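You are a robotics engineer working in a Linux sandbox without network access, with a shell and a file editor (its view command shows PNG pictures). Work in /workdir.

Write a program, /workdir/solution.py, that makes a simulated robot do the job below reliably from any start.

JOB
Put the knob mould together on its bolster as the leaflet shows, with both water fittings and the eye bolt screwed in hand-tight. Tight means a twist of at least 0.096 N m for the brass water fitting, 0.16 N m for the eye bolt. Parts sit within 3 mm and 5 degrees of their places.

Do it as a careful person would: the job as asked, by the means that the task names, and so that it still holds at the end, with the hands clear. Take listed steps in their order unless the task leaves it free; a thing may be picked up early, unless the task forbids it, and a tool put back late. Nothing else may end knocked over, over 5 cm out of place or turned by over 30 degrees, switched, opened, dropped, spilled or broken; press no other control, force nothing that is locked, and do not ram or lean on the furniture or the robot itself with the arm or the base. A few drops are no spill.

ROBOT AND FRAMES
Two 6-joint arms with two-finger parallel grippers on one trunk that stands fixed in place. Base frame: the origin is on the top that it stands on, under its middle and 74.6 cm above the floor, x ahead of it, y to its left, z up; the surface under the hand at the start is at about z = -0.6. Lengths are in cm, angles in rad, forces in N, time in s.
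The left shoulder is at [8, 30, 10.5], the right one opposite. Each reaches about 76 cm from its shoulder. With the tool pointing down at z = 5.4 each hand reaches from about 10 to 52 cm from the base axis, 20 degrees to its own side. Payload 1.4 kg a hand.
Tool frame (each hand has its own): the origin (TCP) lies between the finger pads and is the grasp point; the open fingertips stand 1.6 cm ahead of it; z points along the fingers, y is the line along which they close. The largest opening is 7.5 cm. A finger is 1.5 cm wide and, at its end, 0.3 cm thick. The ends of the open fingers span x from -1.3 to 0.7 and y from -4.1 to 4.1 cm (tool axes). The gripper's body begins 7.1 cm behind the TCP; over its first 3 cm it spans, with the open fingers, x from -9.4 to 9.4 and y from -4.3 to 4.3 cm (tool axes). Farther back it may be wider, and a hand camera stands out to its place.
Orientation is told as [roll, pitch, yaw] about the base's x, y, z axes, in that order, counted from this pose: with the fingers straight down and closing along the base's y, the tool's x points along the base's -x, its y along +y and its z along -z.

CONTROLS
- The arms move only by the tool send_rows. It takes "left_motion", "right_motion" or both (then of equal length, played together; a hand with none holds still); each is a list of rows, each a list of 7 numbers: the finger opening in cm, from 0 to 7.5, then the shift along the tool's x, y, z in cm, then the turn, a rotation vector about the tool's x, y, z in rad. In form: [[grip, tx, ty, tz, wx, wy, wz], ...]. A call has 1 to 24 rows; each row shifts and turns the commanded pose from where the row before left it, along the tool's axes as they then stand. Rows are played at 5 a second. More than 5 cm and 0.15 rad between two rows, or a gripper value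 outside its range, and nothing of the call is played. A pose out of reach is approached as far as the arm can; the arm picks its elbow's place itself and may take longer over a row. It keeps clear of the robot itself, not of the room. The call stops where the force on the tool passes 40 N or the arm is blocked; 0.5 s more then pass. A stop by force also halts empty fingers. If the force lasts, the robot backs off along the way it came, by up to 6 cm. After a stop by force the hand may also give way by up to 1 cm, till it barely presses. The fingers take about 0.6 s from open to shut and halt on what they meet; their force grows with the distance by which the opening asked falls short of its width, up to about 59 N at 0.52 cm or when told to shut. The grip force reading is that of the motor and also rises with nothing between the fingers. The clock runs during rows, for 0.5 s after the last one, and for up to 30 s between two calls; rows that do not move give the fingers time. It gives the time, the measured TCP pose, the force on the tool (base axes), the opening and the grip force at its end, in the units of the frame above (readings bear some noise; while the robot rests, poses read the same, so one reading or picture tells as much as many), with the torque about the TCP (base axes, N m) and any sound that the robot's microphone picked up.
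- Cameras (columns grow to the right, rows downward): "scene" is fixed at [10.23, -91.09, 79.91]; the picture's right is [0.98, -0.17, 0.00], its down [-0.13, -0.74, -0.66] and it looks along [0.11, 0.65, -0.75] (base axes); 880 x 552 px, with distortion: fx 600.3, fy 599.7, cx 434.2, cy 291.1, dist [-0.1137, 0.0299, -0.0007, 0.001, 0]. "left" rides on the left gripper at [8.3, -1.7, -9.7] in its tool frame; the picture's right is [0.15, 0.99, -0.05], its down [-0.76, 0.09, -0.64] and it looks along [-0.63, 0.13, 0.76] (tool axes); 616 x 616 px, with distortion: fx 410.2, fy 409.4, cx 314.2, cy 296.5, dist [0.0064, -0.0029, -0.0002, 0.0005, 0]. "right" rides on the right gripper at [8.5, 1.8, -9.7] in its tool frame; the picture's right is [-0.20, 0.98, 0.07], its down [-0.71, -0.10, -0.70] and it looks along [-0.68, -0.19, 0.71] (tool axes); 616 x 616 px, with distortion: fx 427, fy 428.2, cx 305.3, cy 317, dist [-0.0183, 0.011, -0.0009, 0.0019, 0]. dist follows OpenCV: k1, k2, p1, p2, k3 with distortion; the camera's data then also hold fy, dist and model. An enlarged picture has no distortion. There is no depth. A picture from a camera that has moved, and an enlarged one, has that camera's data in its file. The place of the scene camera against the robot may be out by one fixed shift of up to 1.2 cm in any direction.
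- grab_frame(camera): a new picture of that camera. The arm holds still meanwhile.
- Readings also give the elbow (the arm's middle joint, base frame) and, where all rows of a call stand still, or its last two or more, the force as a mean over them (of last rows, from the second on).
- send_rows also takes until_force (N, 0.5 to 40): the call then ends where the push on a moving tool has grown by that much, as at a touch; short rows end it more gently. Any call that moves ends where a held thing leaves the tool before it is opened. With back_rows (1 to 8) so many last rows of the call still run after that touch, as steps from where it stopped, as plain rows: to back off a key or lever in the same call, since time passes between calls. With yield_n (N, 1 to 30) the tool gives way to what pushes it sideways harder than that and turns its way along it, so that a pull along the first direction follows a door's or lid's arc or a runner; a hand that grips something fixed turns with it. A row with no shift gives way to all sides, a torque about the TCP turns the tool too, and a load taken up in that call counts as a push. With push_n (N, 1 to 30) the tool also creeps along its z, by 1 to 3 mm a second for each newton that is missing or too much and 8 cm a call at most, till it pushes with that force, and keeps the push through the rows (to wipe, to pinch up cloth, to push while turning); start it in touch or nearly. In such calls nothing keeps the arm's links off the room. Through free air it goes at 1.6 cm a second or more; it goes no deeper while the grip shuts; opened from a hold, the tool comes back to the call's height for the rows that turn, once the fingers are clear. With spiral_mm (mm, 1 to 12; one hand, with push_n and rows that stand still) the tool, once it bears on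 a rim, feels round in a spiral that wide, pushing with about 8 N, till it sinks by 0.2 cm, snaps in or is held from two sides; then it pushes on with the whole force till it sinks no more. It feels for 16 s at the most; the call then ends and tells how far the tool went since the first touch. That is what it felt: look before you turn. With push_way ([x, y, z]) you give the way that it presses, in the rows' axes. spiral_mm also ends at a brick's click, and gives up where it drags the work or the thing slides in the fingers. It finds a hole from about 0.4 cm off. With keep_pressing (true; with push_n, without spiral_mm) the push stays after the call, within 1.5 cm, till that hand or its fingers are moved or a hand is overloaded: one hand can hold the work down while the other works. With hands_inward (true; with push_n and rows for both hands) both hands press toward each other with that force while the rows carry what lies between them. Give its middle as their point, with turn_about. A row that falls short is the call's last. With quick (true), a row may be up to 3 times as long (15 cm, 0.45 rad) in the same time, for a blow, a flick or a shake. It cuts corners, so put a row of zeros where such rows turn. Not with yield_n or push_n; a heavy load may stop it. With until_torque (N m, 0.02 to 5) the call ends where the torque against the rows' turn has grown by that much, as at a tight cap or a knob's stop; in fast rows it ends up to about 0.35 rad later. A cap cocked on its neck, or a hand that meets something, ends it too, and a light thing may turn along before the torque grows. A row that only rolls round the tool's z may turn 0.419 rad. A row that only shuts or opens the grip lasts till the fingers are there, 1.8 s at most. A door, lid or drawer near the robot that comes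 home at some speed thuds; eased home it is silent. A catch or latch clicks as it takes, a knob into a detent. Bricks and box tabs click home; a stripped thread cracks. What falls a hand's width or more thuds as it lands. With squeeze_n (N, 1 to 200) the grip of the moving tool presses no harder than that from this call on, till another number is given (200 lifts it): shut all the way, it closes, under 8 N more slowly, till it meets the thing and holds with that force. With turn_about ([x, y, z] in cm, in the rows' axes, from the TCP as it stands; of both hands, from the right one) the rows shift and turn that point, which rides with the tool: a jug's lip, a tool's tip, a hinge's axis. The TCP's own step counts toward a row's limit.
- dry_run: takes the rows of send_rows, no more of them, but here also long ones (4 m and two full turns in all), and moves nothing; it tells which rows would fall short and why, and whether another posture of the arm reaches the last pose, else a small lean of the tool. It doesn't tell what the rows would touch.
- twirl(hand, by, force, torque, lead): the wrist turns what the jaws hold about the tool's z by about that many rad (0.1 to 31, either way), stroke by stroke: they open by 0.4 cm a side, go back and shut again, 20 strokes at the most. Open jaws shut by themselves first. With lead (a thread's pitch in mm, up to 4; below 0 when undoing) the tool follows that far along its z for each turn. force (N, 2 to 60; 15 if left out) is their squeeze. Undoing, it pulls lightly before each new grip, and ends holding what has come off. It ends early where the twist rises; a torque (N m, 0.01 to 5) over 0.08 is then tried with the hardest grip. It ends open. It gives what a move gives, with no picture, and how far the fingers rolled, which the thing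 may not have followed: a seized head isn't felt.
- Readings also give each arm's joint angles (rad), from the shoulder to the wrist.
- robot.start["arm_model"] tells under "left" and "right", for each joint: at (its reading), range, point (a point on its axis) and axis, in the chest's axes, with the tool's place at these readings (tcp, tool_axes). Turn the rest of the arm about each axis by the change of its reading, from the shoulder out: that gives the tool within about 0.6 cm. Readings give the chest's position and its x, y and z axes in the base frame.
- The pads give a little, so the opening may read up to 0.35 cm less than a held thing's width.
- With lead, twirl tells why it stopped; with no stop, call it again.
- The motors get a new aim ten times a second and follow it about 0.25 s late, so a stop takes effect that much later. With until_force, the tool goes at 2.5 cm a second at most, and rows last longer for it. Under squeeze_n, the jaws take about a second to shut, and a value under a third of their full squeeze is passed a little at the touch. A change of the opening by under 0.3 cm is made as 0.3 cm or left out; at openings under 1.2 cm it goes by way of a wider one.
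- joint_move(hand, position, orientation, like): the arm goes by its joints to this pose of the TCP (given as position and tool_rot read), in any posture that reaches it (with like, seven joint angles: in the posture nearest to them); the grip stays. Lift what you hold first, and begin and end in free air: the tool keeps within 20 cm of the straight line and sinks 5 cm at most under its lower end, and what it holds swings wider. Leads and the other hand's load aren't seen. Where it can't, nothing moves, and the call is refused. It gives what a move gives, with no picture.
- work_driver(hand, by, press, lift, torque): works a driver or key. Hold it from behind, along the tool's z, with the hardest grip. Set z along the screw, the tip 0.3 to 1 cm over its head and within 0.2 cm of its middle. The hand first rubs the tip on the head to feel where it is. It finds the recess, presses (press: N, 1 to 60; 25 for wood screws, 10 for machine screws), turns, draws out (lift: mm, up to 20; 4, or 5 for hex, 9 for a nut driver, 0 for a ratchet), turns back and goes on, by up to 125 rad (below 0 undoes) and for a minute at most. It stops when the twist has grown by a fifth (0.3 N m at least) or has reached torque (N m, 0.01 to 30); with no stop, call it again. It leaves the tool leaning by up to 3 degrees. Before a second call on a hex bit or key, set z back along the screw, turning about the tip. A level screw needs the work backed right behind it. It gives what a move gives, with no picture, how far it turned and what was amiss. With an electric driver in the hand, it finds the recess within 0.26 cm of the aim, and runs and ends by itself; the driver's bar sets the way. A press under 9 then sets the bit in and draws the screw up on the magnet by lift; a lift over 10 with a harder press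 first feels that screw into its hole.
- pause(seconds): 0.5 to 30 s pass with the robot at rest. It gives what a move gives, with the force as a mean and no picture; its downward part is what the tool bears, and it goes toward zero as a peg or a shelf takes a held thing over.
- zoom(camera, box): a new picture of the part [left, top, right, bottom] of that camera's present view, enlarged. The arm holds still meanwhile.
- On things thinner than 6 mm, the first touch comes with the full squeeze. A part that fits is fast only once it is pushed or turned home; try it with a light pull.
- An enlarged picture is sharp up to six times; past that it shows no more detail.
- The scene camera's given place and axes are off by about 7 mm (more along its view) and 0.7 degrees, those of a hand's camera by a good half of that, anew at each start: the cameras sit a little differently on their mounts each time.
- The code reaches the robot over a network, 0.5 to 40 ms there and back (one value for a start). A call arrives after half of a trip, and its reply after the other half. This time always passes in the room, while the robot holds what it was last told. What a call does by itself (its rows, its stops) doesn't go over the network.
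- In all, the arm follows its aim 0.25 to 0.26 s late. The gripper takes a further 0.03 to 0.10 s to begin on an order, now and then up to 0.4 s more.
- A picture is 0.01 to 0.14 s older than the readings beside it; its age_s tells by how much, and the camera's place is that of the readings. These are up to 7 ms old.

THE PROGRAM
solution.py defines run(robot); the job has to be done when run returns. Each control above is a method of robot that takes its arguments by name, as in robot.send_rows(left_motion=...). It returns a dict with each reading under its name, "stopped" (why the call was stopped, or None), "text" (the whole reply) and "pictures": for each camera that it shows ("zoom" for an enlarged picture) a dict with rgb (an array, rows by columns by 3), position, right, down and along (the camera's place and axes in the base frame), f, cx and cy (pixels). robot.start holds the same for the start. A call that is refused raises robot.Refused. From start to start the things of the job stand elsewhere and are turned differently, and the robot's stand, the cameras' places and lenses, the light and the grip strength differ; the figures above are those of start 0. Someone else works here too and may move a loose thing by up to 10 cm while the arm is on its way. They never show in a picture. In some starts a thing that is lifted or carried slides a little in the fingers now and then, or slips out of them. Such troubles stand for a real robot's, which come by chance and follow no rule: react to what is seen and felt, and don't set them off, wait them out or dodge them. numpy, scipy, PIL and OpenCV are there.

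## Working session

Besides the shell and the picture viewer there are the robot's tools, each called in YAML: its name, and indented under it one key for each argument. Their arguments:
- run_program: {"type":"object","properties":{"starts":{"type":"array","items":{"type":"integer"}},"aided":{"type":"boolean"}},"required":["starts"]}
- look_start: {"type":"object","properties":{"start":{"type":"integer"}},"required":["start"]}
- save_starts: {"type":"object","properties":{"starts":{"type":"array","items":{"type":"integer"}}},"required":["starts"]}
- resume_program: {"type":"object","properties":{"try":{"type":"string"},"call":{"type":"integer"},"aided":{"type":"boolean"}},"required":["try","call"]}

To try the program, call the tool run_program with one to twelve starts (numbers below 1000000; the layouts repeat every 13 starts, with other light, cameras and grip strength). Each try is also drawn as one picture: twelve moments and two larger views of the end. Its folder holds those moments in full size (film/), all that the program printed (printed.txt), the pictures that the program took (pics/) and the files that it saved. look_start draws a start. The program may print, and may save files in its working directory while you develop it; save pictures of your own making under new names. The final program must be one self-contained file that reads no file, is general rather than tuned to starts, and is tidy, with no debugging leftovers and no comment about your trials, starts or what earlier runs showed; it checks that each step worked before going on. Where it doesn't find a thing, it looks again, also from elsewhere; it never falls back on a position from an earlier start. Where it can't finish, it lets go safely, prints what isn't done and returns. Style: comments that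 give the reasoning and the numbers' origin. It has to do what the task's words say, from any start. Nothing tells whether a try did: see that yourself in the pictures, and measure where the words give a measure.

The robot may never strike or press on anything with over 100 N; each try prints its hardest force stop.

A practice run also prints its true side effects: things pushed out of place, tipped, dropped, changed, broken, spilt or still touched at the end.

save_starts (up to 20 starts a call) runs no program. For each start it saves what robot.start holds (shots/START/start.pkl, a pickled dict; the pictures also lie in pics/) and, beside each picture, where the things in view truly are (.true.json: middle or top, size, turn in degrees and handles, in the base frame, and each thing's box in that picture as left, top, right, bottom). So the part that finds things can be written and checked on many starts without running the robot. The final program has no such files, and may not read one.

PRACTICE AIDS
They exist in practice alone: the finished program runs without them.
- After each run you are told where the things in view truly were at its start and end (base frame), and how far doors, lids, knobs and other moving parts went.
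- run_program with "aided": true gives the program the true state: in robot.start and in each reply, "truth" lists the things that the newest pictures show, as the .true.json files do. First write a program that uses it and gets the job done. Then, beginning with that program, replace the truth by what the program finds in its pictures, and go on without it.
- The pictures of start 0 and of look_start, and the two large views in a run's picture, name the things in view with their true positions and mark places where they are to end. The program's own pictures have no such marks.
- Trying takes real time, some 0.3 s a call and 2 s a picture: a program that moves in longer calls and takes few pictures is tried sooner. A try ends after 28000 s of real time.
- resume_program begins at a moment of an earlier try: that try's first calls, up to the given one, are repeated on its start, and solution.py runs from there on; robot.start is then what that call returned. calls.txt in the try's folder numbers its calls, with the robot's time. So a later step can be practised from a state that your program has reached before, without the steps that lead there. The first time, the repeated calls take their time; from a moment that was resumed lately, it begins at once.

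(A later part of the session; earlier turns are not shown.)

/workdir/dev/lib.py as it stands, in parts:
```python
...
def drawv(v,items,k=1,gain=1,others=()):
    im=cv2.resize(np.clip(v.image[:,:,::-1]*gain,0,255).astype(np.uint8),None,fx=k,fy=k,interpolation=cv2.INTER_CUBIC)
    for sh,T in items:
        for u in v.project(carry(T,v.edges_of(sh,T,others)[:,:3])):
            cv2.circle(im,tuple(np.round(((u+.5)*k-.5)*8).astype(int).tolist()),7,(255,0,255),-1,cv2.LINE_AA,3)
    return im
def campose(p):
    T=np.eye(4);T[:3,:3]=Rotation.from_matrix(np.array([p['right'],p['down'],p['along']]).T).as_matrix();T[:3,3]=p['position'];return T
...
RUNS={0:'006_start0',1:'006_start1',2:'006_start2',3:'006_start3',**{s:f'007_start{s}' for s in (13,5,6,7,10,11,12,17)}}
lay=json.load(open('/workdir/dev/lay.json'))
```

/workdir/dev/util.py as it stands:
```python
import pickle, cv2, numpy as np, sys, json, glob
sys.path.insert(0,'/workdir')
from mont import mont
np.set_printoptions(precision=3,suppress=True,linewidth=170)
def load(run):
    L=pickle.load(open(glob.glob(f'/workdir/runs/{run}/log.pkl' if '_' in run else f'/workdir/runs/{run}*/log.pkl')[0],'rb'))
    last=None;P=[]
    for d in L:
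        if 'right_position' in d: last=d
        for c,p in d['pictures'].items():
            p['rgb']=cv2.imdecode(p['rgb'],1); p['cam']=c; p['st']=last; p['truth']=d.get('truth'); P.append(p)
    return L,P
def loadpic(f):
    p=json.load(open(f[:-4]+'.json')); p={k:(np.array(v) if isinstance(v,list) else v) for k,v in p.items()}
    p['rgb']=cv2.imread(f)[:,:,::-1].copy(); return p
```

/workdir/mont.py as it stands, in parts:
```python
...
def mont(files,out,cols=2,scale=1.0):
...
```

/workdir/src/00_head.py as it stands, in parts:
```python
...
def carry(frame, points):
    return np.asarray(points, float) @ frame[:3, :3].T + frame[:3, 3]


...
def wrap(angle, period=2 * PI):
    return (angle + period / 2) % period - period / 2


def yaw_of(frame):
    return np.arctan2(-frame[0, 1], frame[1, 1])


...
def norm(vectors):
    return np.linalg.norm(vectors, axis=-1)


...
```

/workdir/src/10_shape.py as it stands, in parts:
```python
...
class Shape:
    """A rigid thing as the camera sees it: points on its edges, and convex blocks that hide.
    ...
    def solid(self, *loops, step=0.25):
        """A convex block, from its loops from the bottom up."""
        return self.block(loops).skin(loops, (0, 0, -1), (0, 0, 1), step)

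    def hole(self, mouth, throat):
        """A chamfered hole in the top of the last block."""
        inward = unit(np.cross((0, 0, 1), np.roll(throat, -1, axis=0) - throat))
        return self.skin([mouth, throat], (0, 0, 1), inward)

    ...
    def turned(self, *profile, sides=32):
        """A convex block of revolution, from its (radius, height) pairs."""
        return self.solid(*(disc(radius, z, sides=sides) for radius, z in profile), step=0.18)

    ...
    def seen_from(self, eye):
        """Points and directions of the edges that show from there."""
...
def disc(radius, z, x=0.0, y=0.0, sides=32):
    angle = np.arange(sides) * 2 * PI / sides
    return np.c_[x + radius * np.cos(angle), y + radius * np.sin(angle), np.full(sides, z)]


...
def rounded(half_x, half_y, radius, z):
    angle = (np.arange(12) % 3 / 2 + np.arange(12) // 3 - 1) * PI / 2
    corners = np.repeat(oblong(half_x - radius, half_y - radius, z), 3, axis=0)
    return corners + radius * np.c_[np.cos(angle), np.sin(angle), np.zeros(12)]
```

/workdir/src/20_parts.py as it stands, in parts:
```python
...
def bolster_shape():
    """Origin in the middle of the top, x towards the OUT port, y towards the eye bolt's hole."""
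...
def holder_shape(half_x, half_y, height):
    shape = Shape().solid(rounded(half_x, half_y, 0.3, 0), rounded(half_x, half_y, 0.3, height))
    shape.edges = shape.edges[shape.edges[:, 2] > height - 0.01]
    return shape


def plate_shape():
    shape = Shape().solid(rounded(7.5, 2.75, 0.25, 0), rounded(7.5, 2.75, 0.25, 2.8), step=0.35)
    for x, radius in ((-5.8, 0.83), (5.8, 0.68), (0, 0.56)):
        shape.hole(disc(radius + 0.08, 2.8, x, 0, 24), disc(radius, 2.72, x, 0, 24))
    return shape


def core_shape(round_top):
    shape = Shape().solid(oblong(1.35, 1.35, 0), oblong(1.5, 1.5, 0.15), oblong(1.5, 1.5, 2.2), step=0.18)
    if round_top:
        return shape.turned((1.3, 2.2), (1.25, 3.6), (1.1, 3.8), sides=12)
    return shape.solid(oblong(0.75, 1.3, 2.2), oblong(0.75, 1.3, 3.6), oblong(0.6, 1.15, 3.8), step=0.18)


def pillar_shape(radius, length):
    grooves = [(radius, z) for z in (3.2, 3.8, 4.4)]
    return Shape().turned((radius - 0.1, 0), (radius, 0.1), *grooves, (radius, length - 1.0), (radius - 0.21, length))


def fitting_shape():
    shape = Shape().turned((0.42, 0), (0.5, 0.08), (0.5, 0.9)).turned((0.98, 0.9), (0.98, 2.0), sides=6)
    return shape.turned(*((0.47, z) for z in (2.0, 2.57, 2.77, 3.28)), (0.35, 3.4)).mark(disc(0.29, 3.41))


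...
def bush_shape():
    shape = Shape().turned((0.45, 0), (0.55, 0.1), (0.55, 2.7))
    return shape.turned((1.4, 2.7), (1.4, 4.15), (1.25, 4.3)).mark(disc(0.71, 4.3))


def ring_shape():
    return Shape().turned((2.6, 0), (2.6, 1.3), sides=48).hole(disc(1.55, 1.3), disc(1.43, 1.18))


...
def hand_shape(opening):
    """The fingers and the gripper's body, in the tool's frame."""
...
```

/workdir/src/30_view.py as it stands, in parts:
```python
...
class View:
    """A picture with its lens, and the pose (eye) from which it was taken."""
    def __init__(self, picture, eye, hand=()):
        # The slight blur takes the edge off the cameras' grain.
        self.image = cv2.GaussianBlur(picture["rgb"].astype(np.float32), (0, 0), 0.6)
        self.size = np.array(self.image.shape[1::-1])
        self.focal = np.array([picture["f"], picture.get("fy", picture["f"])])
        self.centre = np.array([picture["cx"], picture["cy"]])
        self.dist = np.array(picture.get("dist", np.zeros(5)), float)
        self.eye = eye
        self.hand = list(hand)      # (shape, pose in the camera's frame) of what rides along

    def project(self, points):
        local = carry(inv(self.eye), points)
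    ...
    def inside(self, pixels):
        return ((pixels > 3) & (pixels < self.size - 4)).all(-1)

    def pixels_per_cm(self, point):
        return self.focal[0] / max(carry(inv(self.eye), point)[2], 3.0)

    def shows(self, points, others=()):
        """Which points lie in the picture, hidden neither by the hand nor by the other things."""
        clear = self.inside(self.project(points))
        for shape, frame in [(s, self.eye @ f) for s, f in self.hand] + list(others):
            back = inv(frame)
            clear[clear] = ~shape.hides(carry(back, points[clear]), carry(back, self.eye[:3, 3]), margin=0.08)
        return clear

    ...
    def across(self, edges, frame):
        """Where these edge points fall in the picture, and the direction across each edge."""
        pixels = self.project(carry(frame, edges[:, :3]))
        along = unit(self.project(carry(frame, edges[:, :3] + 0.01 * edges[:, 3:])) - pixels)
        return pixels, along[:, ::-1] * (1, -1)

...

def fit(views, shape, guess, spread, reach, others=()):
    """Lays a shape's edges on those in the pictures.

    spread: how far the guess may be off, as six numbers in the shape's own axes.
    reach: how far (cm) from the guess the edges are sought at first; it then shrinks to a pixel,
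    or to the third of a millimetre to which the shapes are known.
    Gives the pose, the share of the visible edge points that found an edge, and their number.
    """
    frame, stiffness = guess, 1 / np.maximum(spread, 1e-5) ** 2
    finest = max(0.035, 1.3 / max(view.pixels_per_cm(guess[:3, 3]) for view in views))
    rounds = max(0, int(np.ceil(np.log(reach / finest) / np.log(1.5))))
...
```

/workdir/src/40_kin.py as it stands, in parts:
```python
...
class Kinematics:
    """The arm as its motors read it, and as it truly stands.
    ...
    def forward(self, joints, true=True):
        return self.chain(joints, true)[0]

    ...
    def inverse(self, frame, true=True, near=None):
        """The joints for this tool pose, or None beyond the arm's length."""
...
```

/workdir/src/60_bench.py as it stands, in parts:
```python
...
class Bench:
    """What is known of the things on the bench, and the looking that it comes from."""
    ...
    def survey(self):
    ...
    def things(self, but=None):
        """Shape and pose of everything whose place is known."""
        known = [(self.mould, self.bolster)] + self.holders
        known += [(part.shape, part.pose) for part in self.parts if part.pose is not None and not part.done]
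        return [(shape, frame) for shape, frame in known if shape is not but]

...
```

View /workdir/v/a.png

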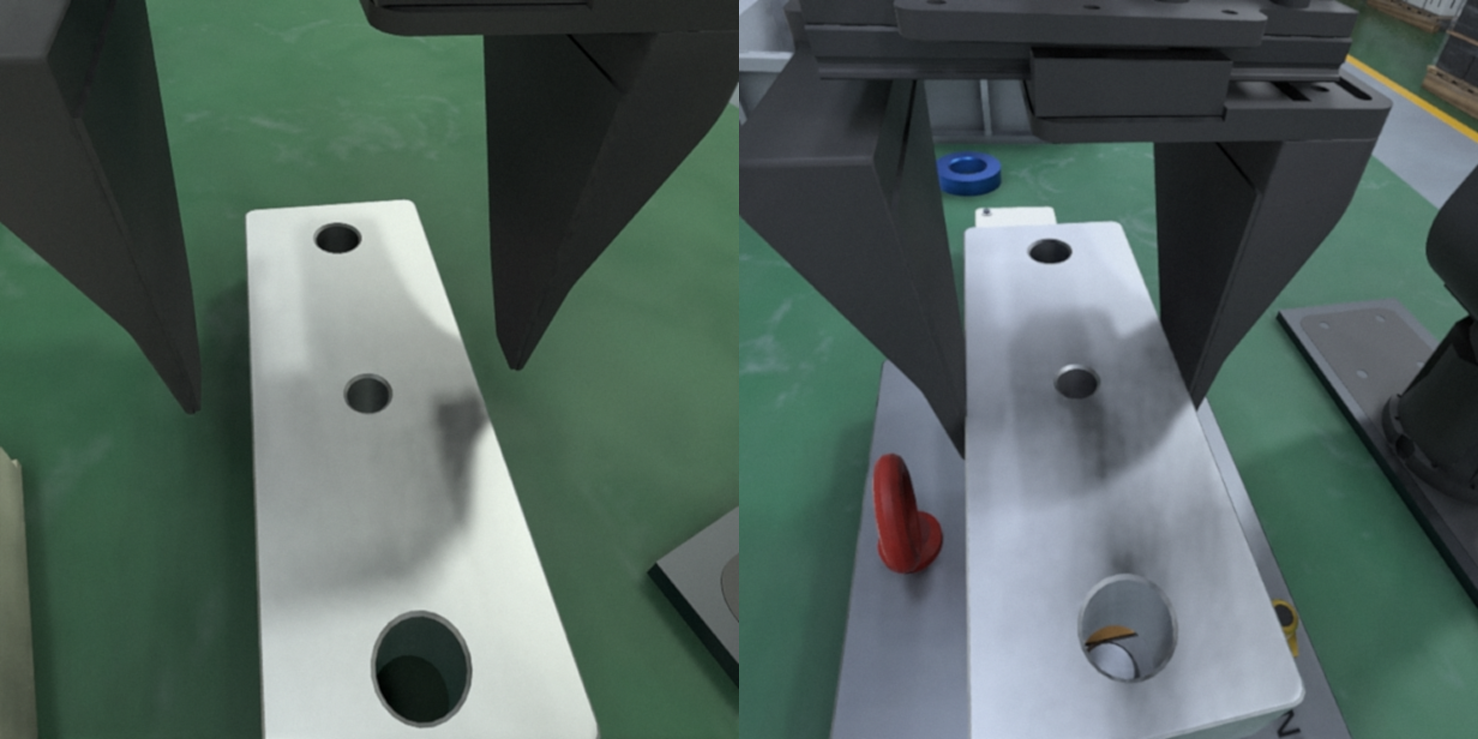

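```bash
cd /workdir; python - <<'E'
p='src/20_parts.py'; s=open(p).read()
def rep(name,nxt,new):
    global s
    a=s.index(name); b=s.index(nxt,a+5); s=s[:a]+new+'\n\n\n'+s[b:]
rep('def plate_shape','def core_shape','''def plate_shape():
    shape = Shape().solid(rounded(7.5, 2.75, 0.35, 0), rounded(7.5, 2.75, 0.35, 2.73),
                          rounded(7.43, 2.68, 0.28, 2.8), step=0.4)
    for x, radius in ((-5.8, 0.815), (5.8, 0.66), (0, 0.515)):
        shape.hole(disc(radius + 0.08, 2.8, x, 0, 24), disc(radius, 2.72, x, 0, 24))
    return shape''')
rep('def pillar_shape','def fitting_shape','''def pillar_shape(radius, length):
    shank = [(radius, z) for z in (0.12, 3.2, 3.29, 3.9, 3.99, 4.6, 4.69, length - 1.0)]      # with its grooves
    return Shape().turned((radius - 0.12, 0), *shank, (radius - 0.223, length))''')
s=s.replace('(0.45, 0), (0.55, 0.1), (0.55, 2.7)','(0.41, 0), (0.5, 0.09), (0.5, 2.7)')
open(p,'w').write(s)
p='src/30_view.py'; s=open(p).read()
s=s.replace('''        self.hand = list(hand)      # (shape, pose in the camera's frame) of what rides along
''','''        self.hand = list(hand)      # (shape, pose in the camera's frame) of what rides along
        self.fields = {}
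''')
s=s.replace('''

def fit(views''','''
    def edge_field(self, blur):
        """The picture's edges, smeared out by about blur pixels, as complex numbers up to 1.

        Their angle is twice the edge's normal, as an edge may be dark on either side."""
        level = round(2 * np.log2(max(blur, 1)))
        if level not in self.fields:
            blur = 2 ** (level / 2)
            gx, gy = (cv2.Sobel(self.image, -1, *order, ksize=5, scale=1 / 128) for order in ((1, 0), (0, 1)))
            field = np.dstack([(gx * gx - gy * gy).mean(-1), (2 * gx * gy).mean(-1)])
            field /= norm(field)[..., None] + 2.5 ** 2      # every edge well above the grain counts the same
            field = cv2.GaussianBlur(field, (0, 0), blur) * np.float32(np.hypot(1, 0.6 * blur))
            field /= np.maximum(norm(field), 1)[..., None]
            self.fields[level] = field[..., 0] + 1j * field[..., 1]
        return self.fields[level]

    def likeness(self, shape, frame, shifts, slop):
        """How well the picture shows the shape at that pose, within slop cm, for each shift of it."""
        edges = shape.seen_from(carry(inv(frame), self.eye[:3, 3]))
        edges = edges[np.linspace(0, len(edges) - 1, 90).astype(int)]
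        normals = self.across(edges, frame)[1] @ (1, -1j)
        pixels = self.project(carry(frame, edges[:, :3]) + shifts[:, None])
        column, row = np.clip(pixels.round(), 0, self.size - 1).astype(int).T
        field = self.edge_field(slop * self.pixels_per_cm(frame[:3, 3]))
        return ((field[row, column].T * normals ** 2).real * self.inside(pixels)).mean(1)


def fit(views''')
open(p,'w').write(s)
E
cd dev; cat > d0.py <<'E'
from lib import *
D=pickle.load(open('c2.pkl','rb'))
def dataset(st,tags=('survey_r','survey_t','cal')):
    d=D[st]; L,P=load(RUNS[st]); K=Kinematics(L[0]); K.errors=d['errors']; M,Mc=d['M'],d['Mc']; b=d['b']
    X=d['B']@inv(at(*b['centre'][:2],b['foot_top_z'][1],b['yaw']*DEG)); H=hand_shape(7.5)
    V=[View(p,K.forward(K.inverse(campose(p)@inv(M),False,np.array(p['st']['right_joint angles'])[JOINTS]))@Mc,[(H,inv(Mc))]) for p in P if p.get('tag') in tags and p['cam']=='right']
    return K,V,d['B'],d['sfit'],[(t['name'],X@at(*t['centre'][:2],t['foot_top_z'][0],t['yaw']*DEG)) for t in lay[str(st%13)]]
class Replay:
    class Refused(Exception): pass
    def __init__(s,run):
        s.L=pickle.load(open(f'/workdir/runs/{run}/log.pkl','rb')); s.n=0; s.start=s.get(0)
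    def get(s,n):
        d=dict(s.L[n]); d['pictures']={c:dict(p,rgb=cv2.imdecode(p['rgb'],1)) for c,p in d['pictures'].items()}; return d
    def __getattr__(s,name):
        def f(**k):
            s.n+=1; assert s.L[s.n]['call']==name,(s.n,name,s.L[s.n]['call']); return s.get(s.n)
        return f
if __name__=='__main__':
    r=Replay('014_start3'); be=Bench(Arm(r)); Bench.find_parts=lambda s:0; be.survey()
    mont([drawv(v,[])[::-1,::-1] for v in be.views[:8]],'/workdir/v/a.png',4,.62)
E
python d0.py
```

```text
(no output)
```

View /workdir/v/a.png

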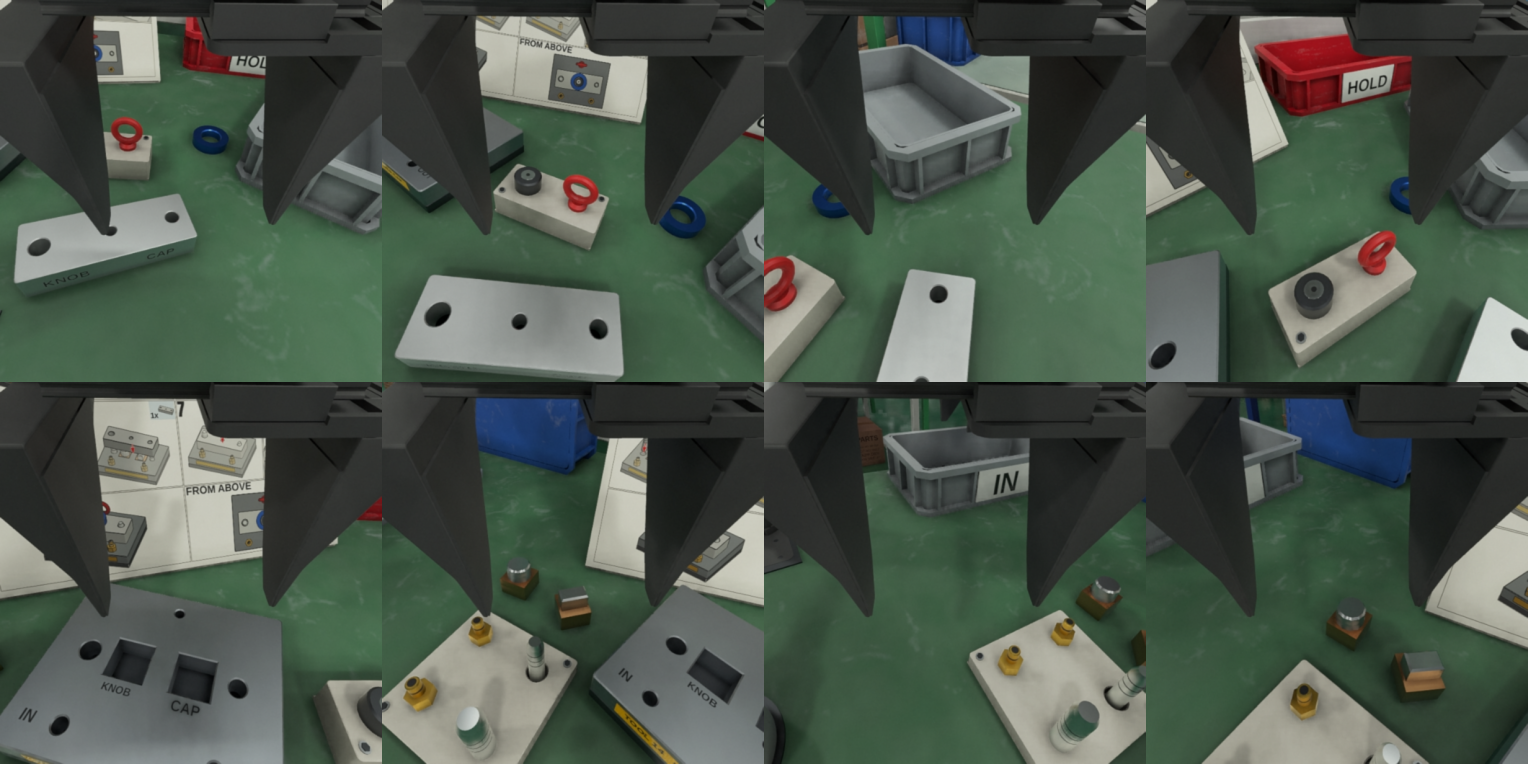

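```bash
cd /workdir/dev; cat > d1.py <<'E'
from d0 import *
import time
def square(count,pitch):
    ticks=(np.arange(count)-(count-1)/2)*pitch
    return np.array([(x,y,0) for x in ticks for y in ticks])
class Thing:
    def __init__(s,shape,scale,period):
        s.shape=Shape().add(shape,scale=scale); c=np.vstack(s.shape.corners); s.middle=np.r_[0,0,(c[:,2].max()+c[:,2].min())/2]; s.radius=norm(c-s.middle).max(); s.period=period*DEG
def clearest(views,points,others,count):
    merit=[v.shows(points,others).mean()**2*v.pixels_per_cm(points.mean(0)) for v in views]
    return [views[i] for i in np.argsort(merit)[::-1][:count] if merit[i]>max(3,.5*max(merit))]
def candidates(K,thing,views,rests,others):
    slop=thing.radius/10; shifts=square(12,1.4*slop); found=[]
    tiles=square(int(100/(16.8*slop))+1,16.8*slop); tiles=tiles[(norm(tiles)<50)&(norm(tiles)>9)&(tiles[:,0]>-6)]+[*K.foot,0]
    for rest in rests:
        for tile in tiles:
            ch=clearest(views,tile+carry(rest,thing.middle)+square(4,.7*thing.radius),others,2)
            for yaw in np.arange(0,thing.period,.2) if ch else ():
                fr=at(*tile,yaw)@rest; sc=np.mean([v.likeness(thing.shape,fr,shifts,slop) for v in ch],0)
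                found.append((sc.max(),at(*shifts[sc.argmax()])@fr))
    out=[]
    for sc,fr in sorted(found,key=lambda f:-f[0]):
        if sum(norm(fr[:3,3]-o[:3,3])<thing.radius for _,o in out)<2: out.append((sc,fr))
        if len(out)==8: break
    return out
def confirm(thing,views,guess,others):
    ch=clearest(views,carry(guess,thing.middle)+square(3,.6*thing.radius),others,3)
    if not ch: return guess,0,0
    return fit(ch,thing.shape,guess,[1,1,.15,.004,.004,.15],thing.radius/9,others)
if __name__=='__main__':
  for st in map(int,sys.argv[1:]):
    K,V,B,s,TR=dataset(st); tab=B[2,3]-3.5*s; others=[(Shape().add(bolster_shape(),scale=s),B)]
    for name,sh,per,key in(('h1',holder_shape(5.6,5.6,1.6),90,('pillar','fitting')),('h2',holder_shape(5.6,2.3,3.1),180,('bush','eye')),('plate',plate_shape(),360,('plate',)),('ring',ring_shape(),1,('ring',)),('round',core_shape(True),90,('round',)),('obl',core_shape(False),180,('oblong',))):
        t0=time.time(); th=Thing(sh,s,per); C=candidates(K,th,V,[at(z=tab)],others); t1=time.time()
        T=[t for n,t in TR if any(k in n for k in key)]; c=np.mean([t[:2,3] for t in T],0); y=yaw_of(T[0])
        R=[(sc,*confirm(th,V,g,others)) for sc,g in C]
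        ok=[norm(r[1][:2,3]-c)<.7 and (per==1 or abs(wrap(yaw_of(r[1])-y,per*DEG))<.12) for r in R]
        g=max([(r[2],r[0],i) for i,(r,o) in enumerate(zip(R,ok)) if o],default=(0,0,-1)); b=max([(r[2],r[0],norm(r[1][:2,3]-c)) for r,o in zip(R,ok) if not o],default=(0,0,0))
        print(st,name,'%.2f(%.2f #%d)'%g,'bad %.2f(%.2f d%.0f)'%b,'%.0f+%.0fs'%(t1-t0,time.time()-t1),end=' | ')
    print(flush=True)
E
export OMP_NUM_THREADS=1; (python d1.py 0 1 2 3 13 5 > /tmp/a.txt &  python d1.py 6 7 10 11 12 17 > /tmp/b.txt; wait); cat /tmp/a.txt /tmp/b.txt
```

```text
0 h1 0.45(0.72 #0) bad 0.36(0.50 d30) 1+0s | 0 h2 0.33(0.56 #3) bad 0.31(0.71 d12) 2+0s | 0 plate 0.39(0.48 #0) bad 0.35(0.45 d0) 2+0s | 0 ring 0.42(0.90 #1) bad 0.10(0.60 d13) 4+0s | 0 round 0.25(0.68 #2) bad 0.18(0.48 d5) 5+0s | 0 obl 0.28(0.50 #1) bad 0.17(0.36 d27) 8+0s | 
1 h1 0.44(0.58 #1) bad 0.24(0.39 d41) 1+0s | 1 h2 0.43(0.58 #2) bad 0.39(0.50 d32) 2+0s | 1 plate 0.45(0.60 #0) bad 0.39(0.56 d0) 2+0s | 1 ring 0.56(0.86 #0) bad 0.10(0.41 d52) 3+0s | 1 round 0.43(0.62 #0) bad 0.16(0.56 d7) 4+0s | 1 obl 0.38(0.56 #1) bad 0.24(0.45 d6) 7+0s | 
2 h1 0.51(0.71 #1) bad 0.25(0.53 d71) 1+0s | 2 h2 0.27(0.72 #1) bad 0.37(0.52 d30) 2+0s | 2 plate 0.43(0.46 #0) bad 0.36(0.45 d0) 1+1s | 2 ring 0.44(0.87 #0) bad 0.15(0.37 d66) 3+0s | 2 round 0.50(0.57 #3) bad 0.26(0.50 d15) 5+0s | 2 obl 0.46(0.57 #1) bad 0.31(0.46 d15) 8+0s | 
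3 h1 0.47(0.69 #1) bad 0.59(0.39 d38) 2+0s | 3 h2 0.37(0.61 #2) bad 0.35(0.53 d13) 2+0s | 3 plate 0.38(0.38 #1) bad 0.32(0.38 d0) 2+1s | 3 ring 0.47(0.53 #2) bad 0.07(0.33 d14) 3+0s | 3 round 0.33(0.60 #3) bad 0.21(0.40 d7) 4+0s | 3 obl 0.39(0.56 #0) bad 0.12(0.39 d58) 6+0s | 
13 h1 0.48(0.70 #1) bad 0.33(0.47 d30) 2+0s | 13 h2 0.15(0.78 #0) bad 0.29(0.49 d24) 2+0s | 13 plate 0.46(0.50 #0) bad 0.40(0.47 d0) 2+0s | 13 ring 0.48(0.90 #0) bad 0.16(0.53 d13) 4+0s | 13 round 0.48(0.71 #0) bad 0.15(0.68 d32) 5+0s | 13 obl 0.43(0.51 #0) bad 0.28(0.40 d5) 9+0s | 
5 h1 0.38(0.72 #0) bad 0.27(0.39 d45) 1+0s | 5 h2 0.28(0.76 #0) bad 0.39(0.48 d22) 2+0s | 5 plate 0.38(0.44 #1) bad 0.31(0.48 d0) 2+1s | 5 ring 0.54(0.92 #0) bad 0.14(0.36 d31) 3+0s | 5 round 0.00(0.00 #-1) bad 0.28(0.46 d13) 5+0s | 5 obl 0.38(0.53 #1) bad 0.15(0.39 d58) 7+0s | 
6 h1 0.44(0.54 #1) bad 0.13(0.38 d38) 1+0s | 6 h2 0.31(0.83 #0) bad 0.30(0.68 d12) 1+0s | 6 plate 0.35(0.31 #6) bad 0.28(0.36 d0) 1+0s | 6 ring 0.38(0.74 #0) bad 0.09(0.45 d11) 3+0s | 6 round 0.42(0.60 #3) bad 0.23(0.51 d6) 4+0s | 6 obl 0.41(0.59 #1) bad 0.27(0.47 d6) 7+0s | 
7 h1 0.37(0.74 #0) bad 0.23(0.43 d36) 1+0s | 7 h2 0.26(0.53 #5) bad 0.28(0.48 d29) 2+0s | 7 plate 0.38(0.43 #2) bad 0.31(0.40 d0) 2+0s | 7 ring 0.40(0.93 #0) bad 0.11(0.57 d1) 3+0s | 7 round 0.43(0.68 #2) bad 0.17(0.52 d6) 4+0s | 7 obl 0.28(0.56 #1) bad 0.23(0.45 d6) 7+0s | 
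10 h1 0.60(0.78 #1) bad 0.21(0.40 d48) 1+0s | 10 h2 0.46(0.68 #0) bad 0.32(0.56 d18) 2+0s | 10 plate 0.40(0.42 #1) bad 0.34(0.46 d0) 1+0s | 10 ring 0.43(0.90 #0) bad 0.13(0.34 d20) 3+0s | 10 round 0.00(0.00 #-1) bad 0.30(0.39 d6) 5+0s | 10 obl 0.45(0.48 #1) bad 0.18(0.37 d68) 8+0s | 
11 h1 0.53(0.67 #1) bad 0.25(0.50 d33) 2+0s | 11 h2 0.28(0.60 #3) bad 0.30(0.63 d11) 2+0s | 11 plate 0.34(0.59 #0) bad 0.30(0.54 d0) 2+1s | 11 ring 0.56(0.78 #0) bad 0.12(0.39 d48) 3+0s | 11 round 0.53(0.68 #1) bad 0.35(0.44 d10) 5+0s | 11 obl 0.52(0.61 #0) bad 0.28(0.45 d10) 8+0s | 
12 h1 0.41(0.67 #0) bad 0.37(0.56 d29) 2+0s | 12 h2 0.26(0.71 #1) bad 0.48(0.56 d34) 2+0s | 12 plate 0.47(0.63 #0) bad 0.43(0.60 d1) 2+0s | 12 ring 0.00(0.00 #-1) bad 0.50(0.70 d1) 4+0s | 12 round 0.33(0.60 #2) bad 0.32(0.50 d7) 5+0s | 12 obl 0.57(0.56 #1) bad 0.22(0.40 d18) 9+0s | 
17 h1 0.46(0.64 #2) bad 0.42(0.42 d80) 1+0s | 17 h2 0.33(0.83 #0) bad 0.31(0.65 d17) 2+0s | 17 plate 0.43(0.57 #1) bad 0.38(0.57 d0) 2+1s | 17 ring 0.51(0.74 #0) bad 0.12(0.34 d19) 3+0s | 17 round 0.33(0.47 #2) bad 0.19(0.43 d8) 5+0s | 17 obl 0.36(0.52 #0) bad 0.21(0.41 d8) 7+0s | 
```

```bash
cd /workdir/dev; cat > d2.py <<'E'
from d1 import *
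def m_h(g,a=None):
    c=g['c'];return Shape().solid(rounded(g['hx'],g['hy'],g['r'],0),rounded(g['hx'],g['hy'],g['r'],g['h']-c),rounded(g['hx']-c,g['hy']-c,g['r']-c,g['h']),step=.4)
GG=[[],[]]; g0=[dict(hx=5.6,hy=5.6,h=1.6,r=.35,c=.06),dict(hx=5.6,hy=2.3,h=3.1,r=.35,c=.06)]
for run,s in(('014_start0',.975),('014_start1',1.066),('014_start3',1.048),('014_start5',1.009),('013_start10',1.016)):
    r=Replay(run); be=Bench(Arm(r)); Bench.find_parts=lambda s:0; be.survey(); V=be.views; s=be.scale
    for i in(0,1):
        th=Thing(m_h(g0[i]),s,(90,180)[i]); o=be.things(); 
        C=candidates(be.kin,th,V,[at(z=be.table)],o); T=C[0][1]
        for v in clearest(V,carry(T,th.middle)+square(3,4),o,3):
            F,q,n=fit([v],th.shape,T,[1,1,.3,.004,.004,.15],.9,o); print(run,i,'%.2f'%q,n,'dz %.2f'%(F[2,3]-be.table),end='; ')
            import copy; v=copy.copy(v); v.eye=v.eye.copy(); v.eye[:3,3]/=s; F[:3,3]/=s
            m=v.hand[0][1].copy(); m[:3,3]/=s; v.hand=[(Shape().add(v.hand[0][0],scale=1/s),m)]
            GG[i].append(dict(T=F,T0=F.copy(),spread=[1,1,.15,.004,.004,.1],views=[(v,None)]))
    print()
ims=[]
for i in(0,1):
    g=ba(m_h,g0[i],['hx','hy','h','r'],GG[i],[6,5,4,3,3,2,2,2,1.5,1.5,1.5])
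    ims+=[drawv(GG[i][k]['views'][0][0],[(m_h(g),GG[i][k]['T'])])[::-1,::-1] for k in(0,3,6)]
mont(ims,'/workdir/v/a.png',3,.8)
E
python d2.py
```

```text
014_start0 0 0.67 290 dz -0.35; 014_start0 1 0.46 223 dz -0.30; 014_start0 1 0.38 222 dz -0.17; 014_start0 1 0.39 139 dz -0.10; 
014_start1 0 0.14 204 dz 0.03; 014_start1 0 0.20 99 dz 0.01; 014_start1 1 0.34 200 dz -0.26; 014_start1 1 0.34 223 dz -0.17; 
014_start3 0 0.25 262 dz 0.00; 014_start3 0 0.18 195 dz -0.06; 014_start3 0 0.26 95 dz -0.04; 014_start3 1 0.41 223 dz -0.25; 014_start3 1 0.44 216 dz -0.28; 
014_start5 0 0.54 226 dz -0.32; 014_start5 0 0.42 282 dz -0.43; 014_start5 1 0.41 223 dz -0.43; 014_start5 1 0.15 179 dz -0.04; 014_start5 1 0.45 142 dz -0.10; 
013_start10 0 0.67 231 dz -0.23; 013_start10 0 0.71 269 dz -0.39; 013_start10 0 0.69 244 dz -0.37; 013_start10 1 0.45 212 dz -0.24; 013_start10 1 0.48 199 dz -0.23; 013_start10 1 0.51 169 dz -0.32; 
[0.7  0.17 0.22 0.27 0.2  0.29 0.69 0.44 0.7  0.71 0.69] {'hx': 5.602, 'hy': 5.609, 'h': 1.573, 'r': 0.318}
[0.46 0.43 0.37 0.38 0.44 0.44 0.46 0.44 0.18 0.49 0.48 0.49 0.55] {'hx': 5.578, 'hy': 2.338, 'h': 3.095, 'r': 0.299}
```

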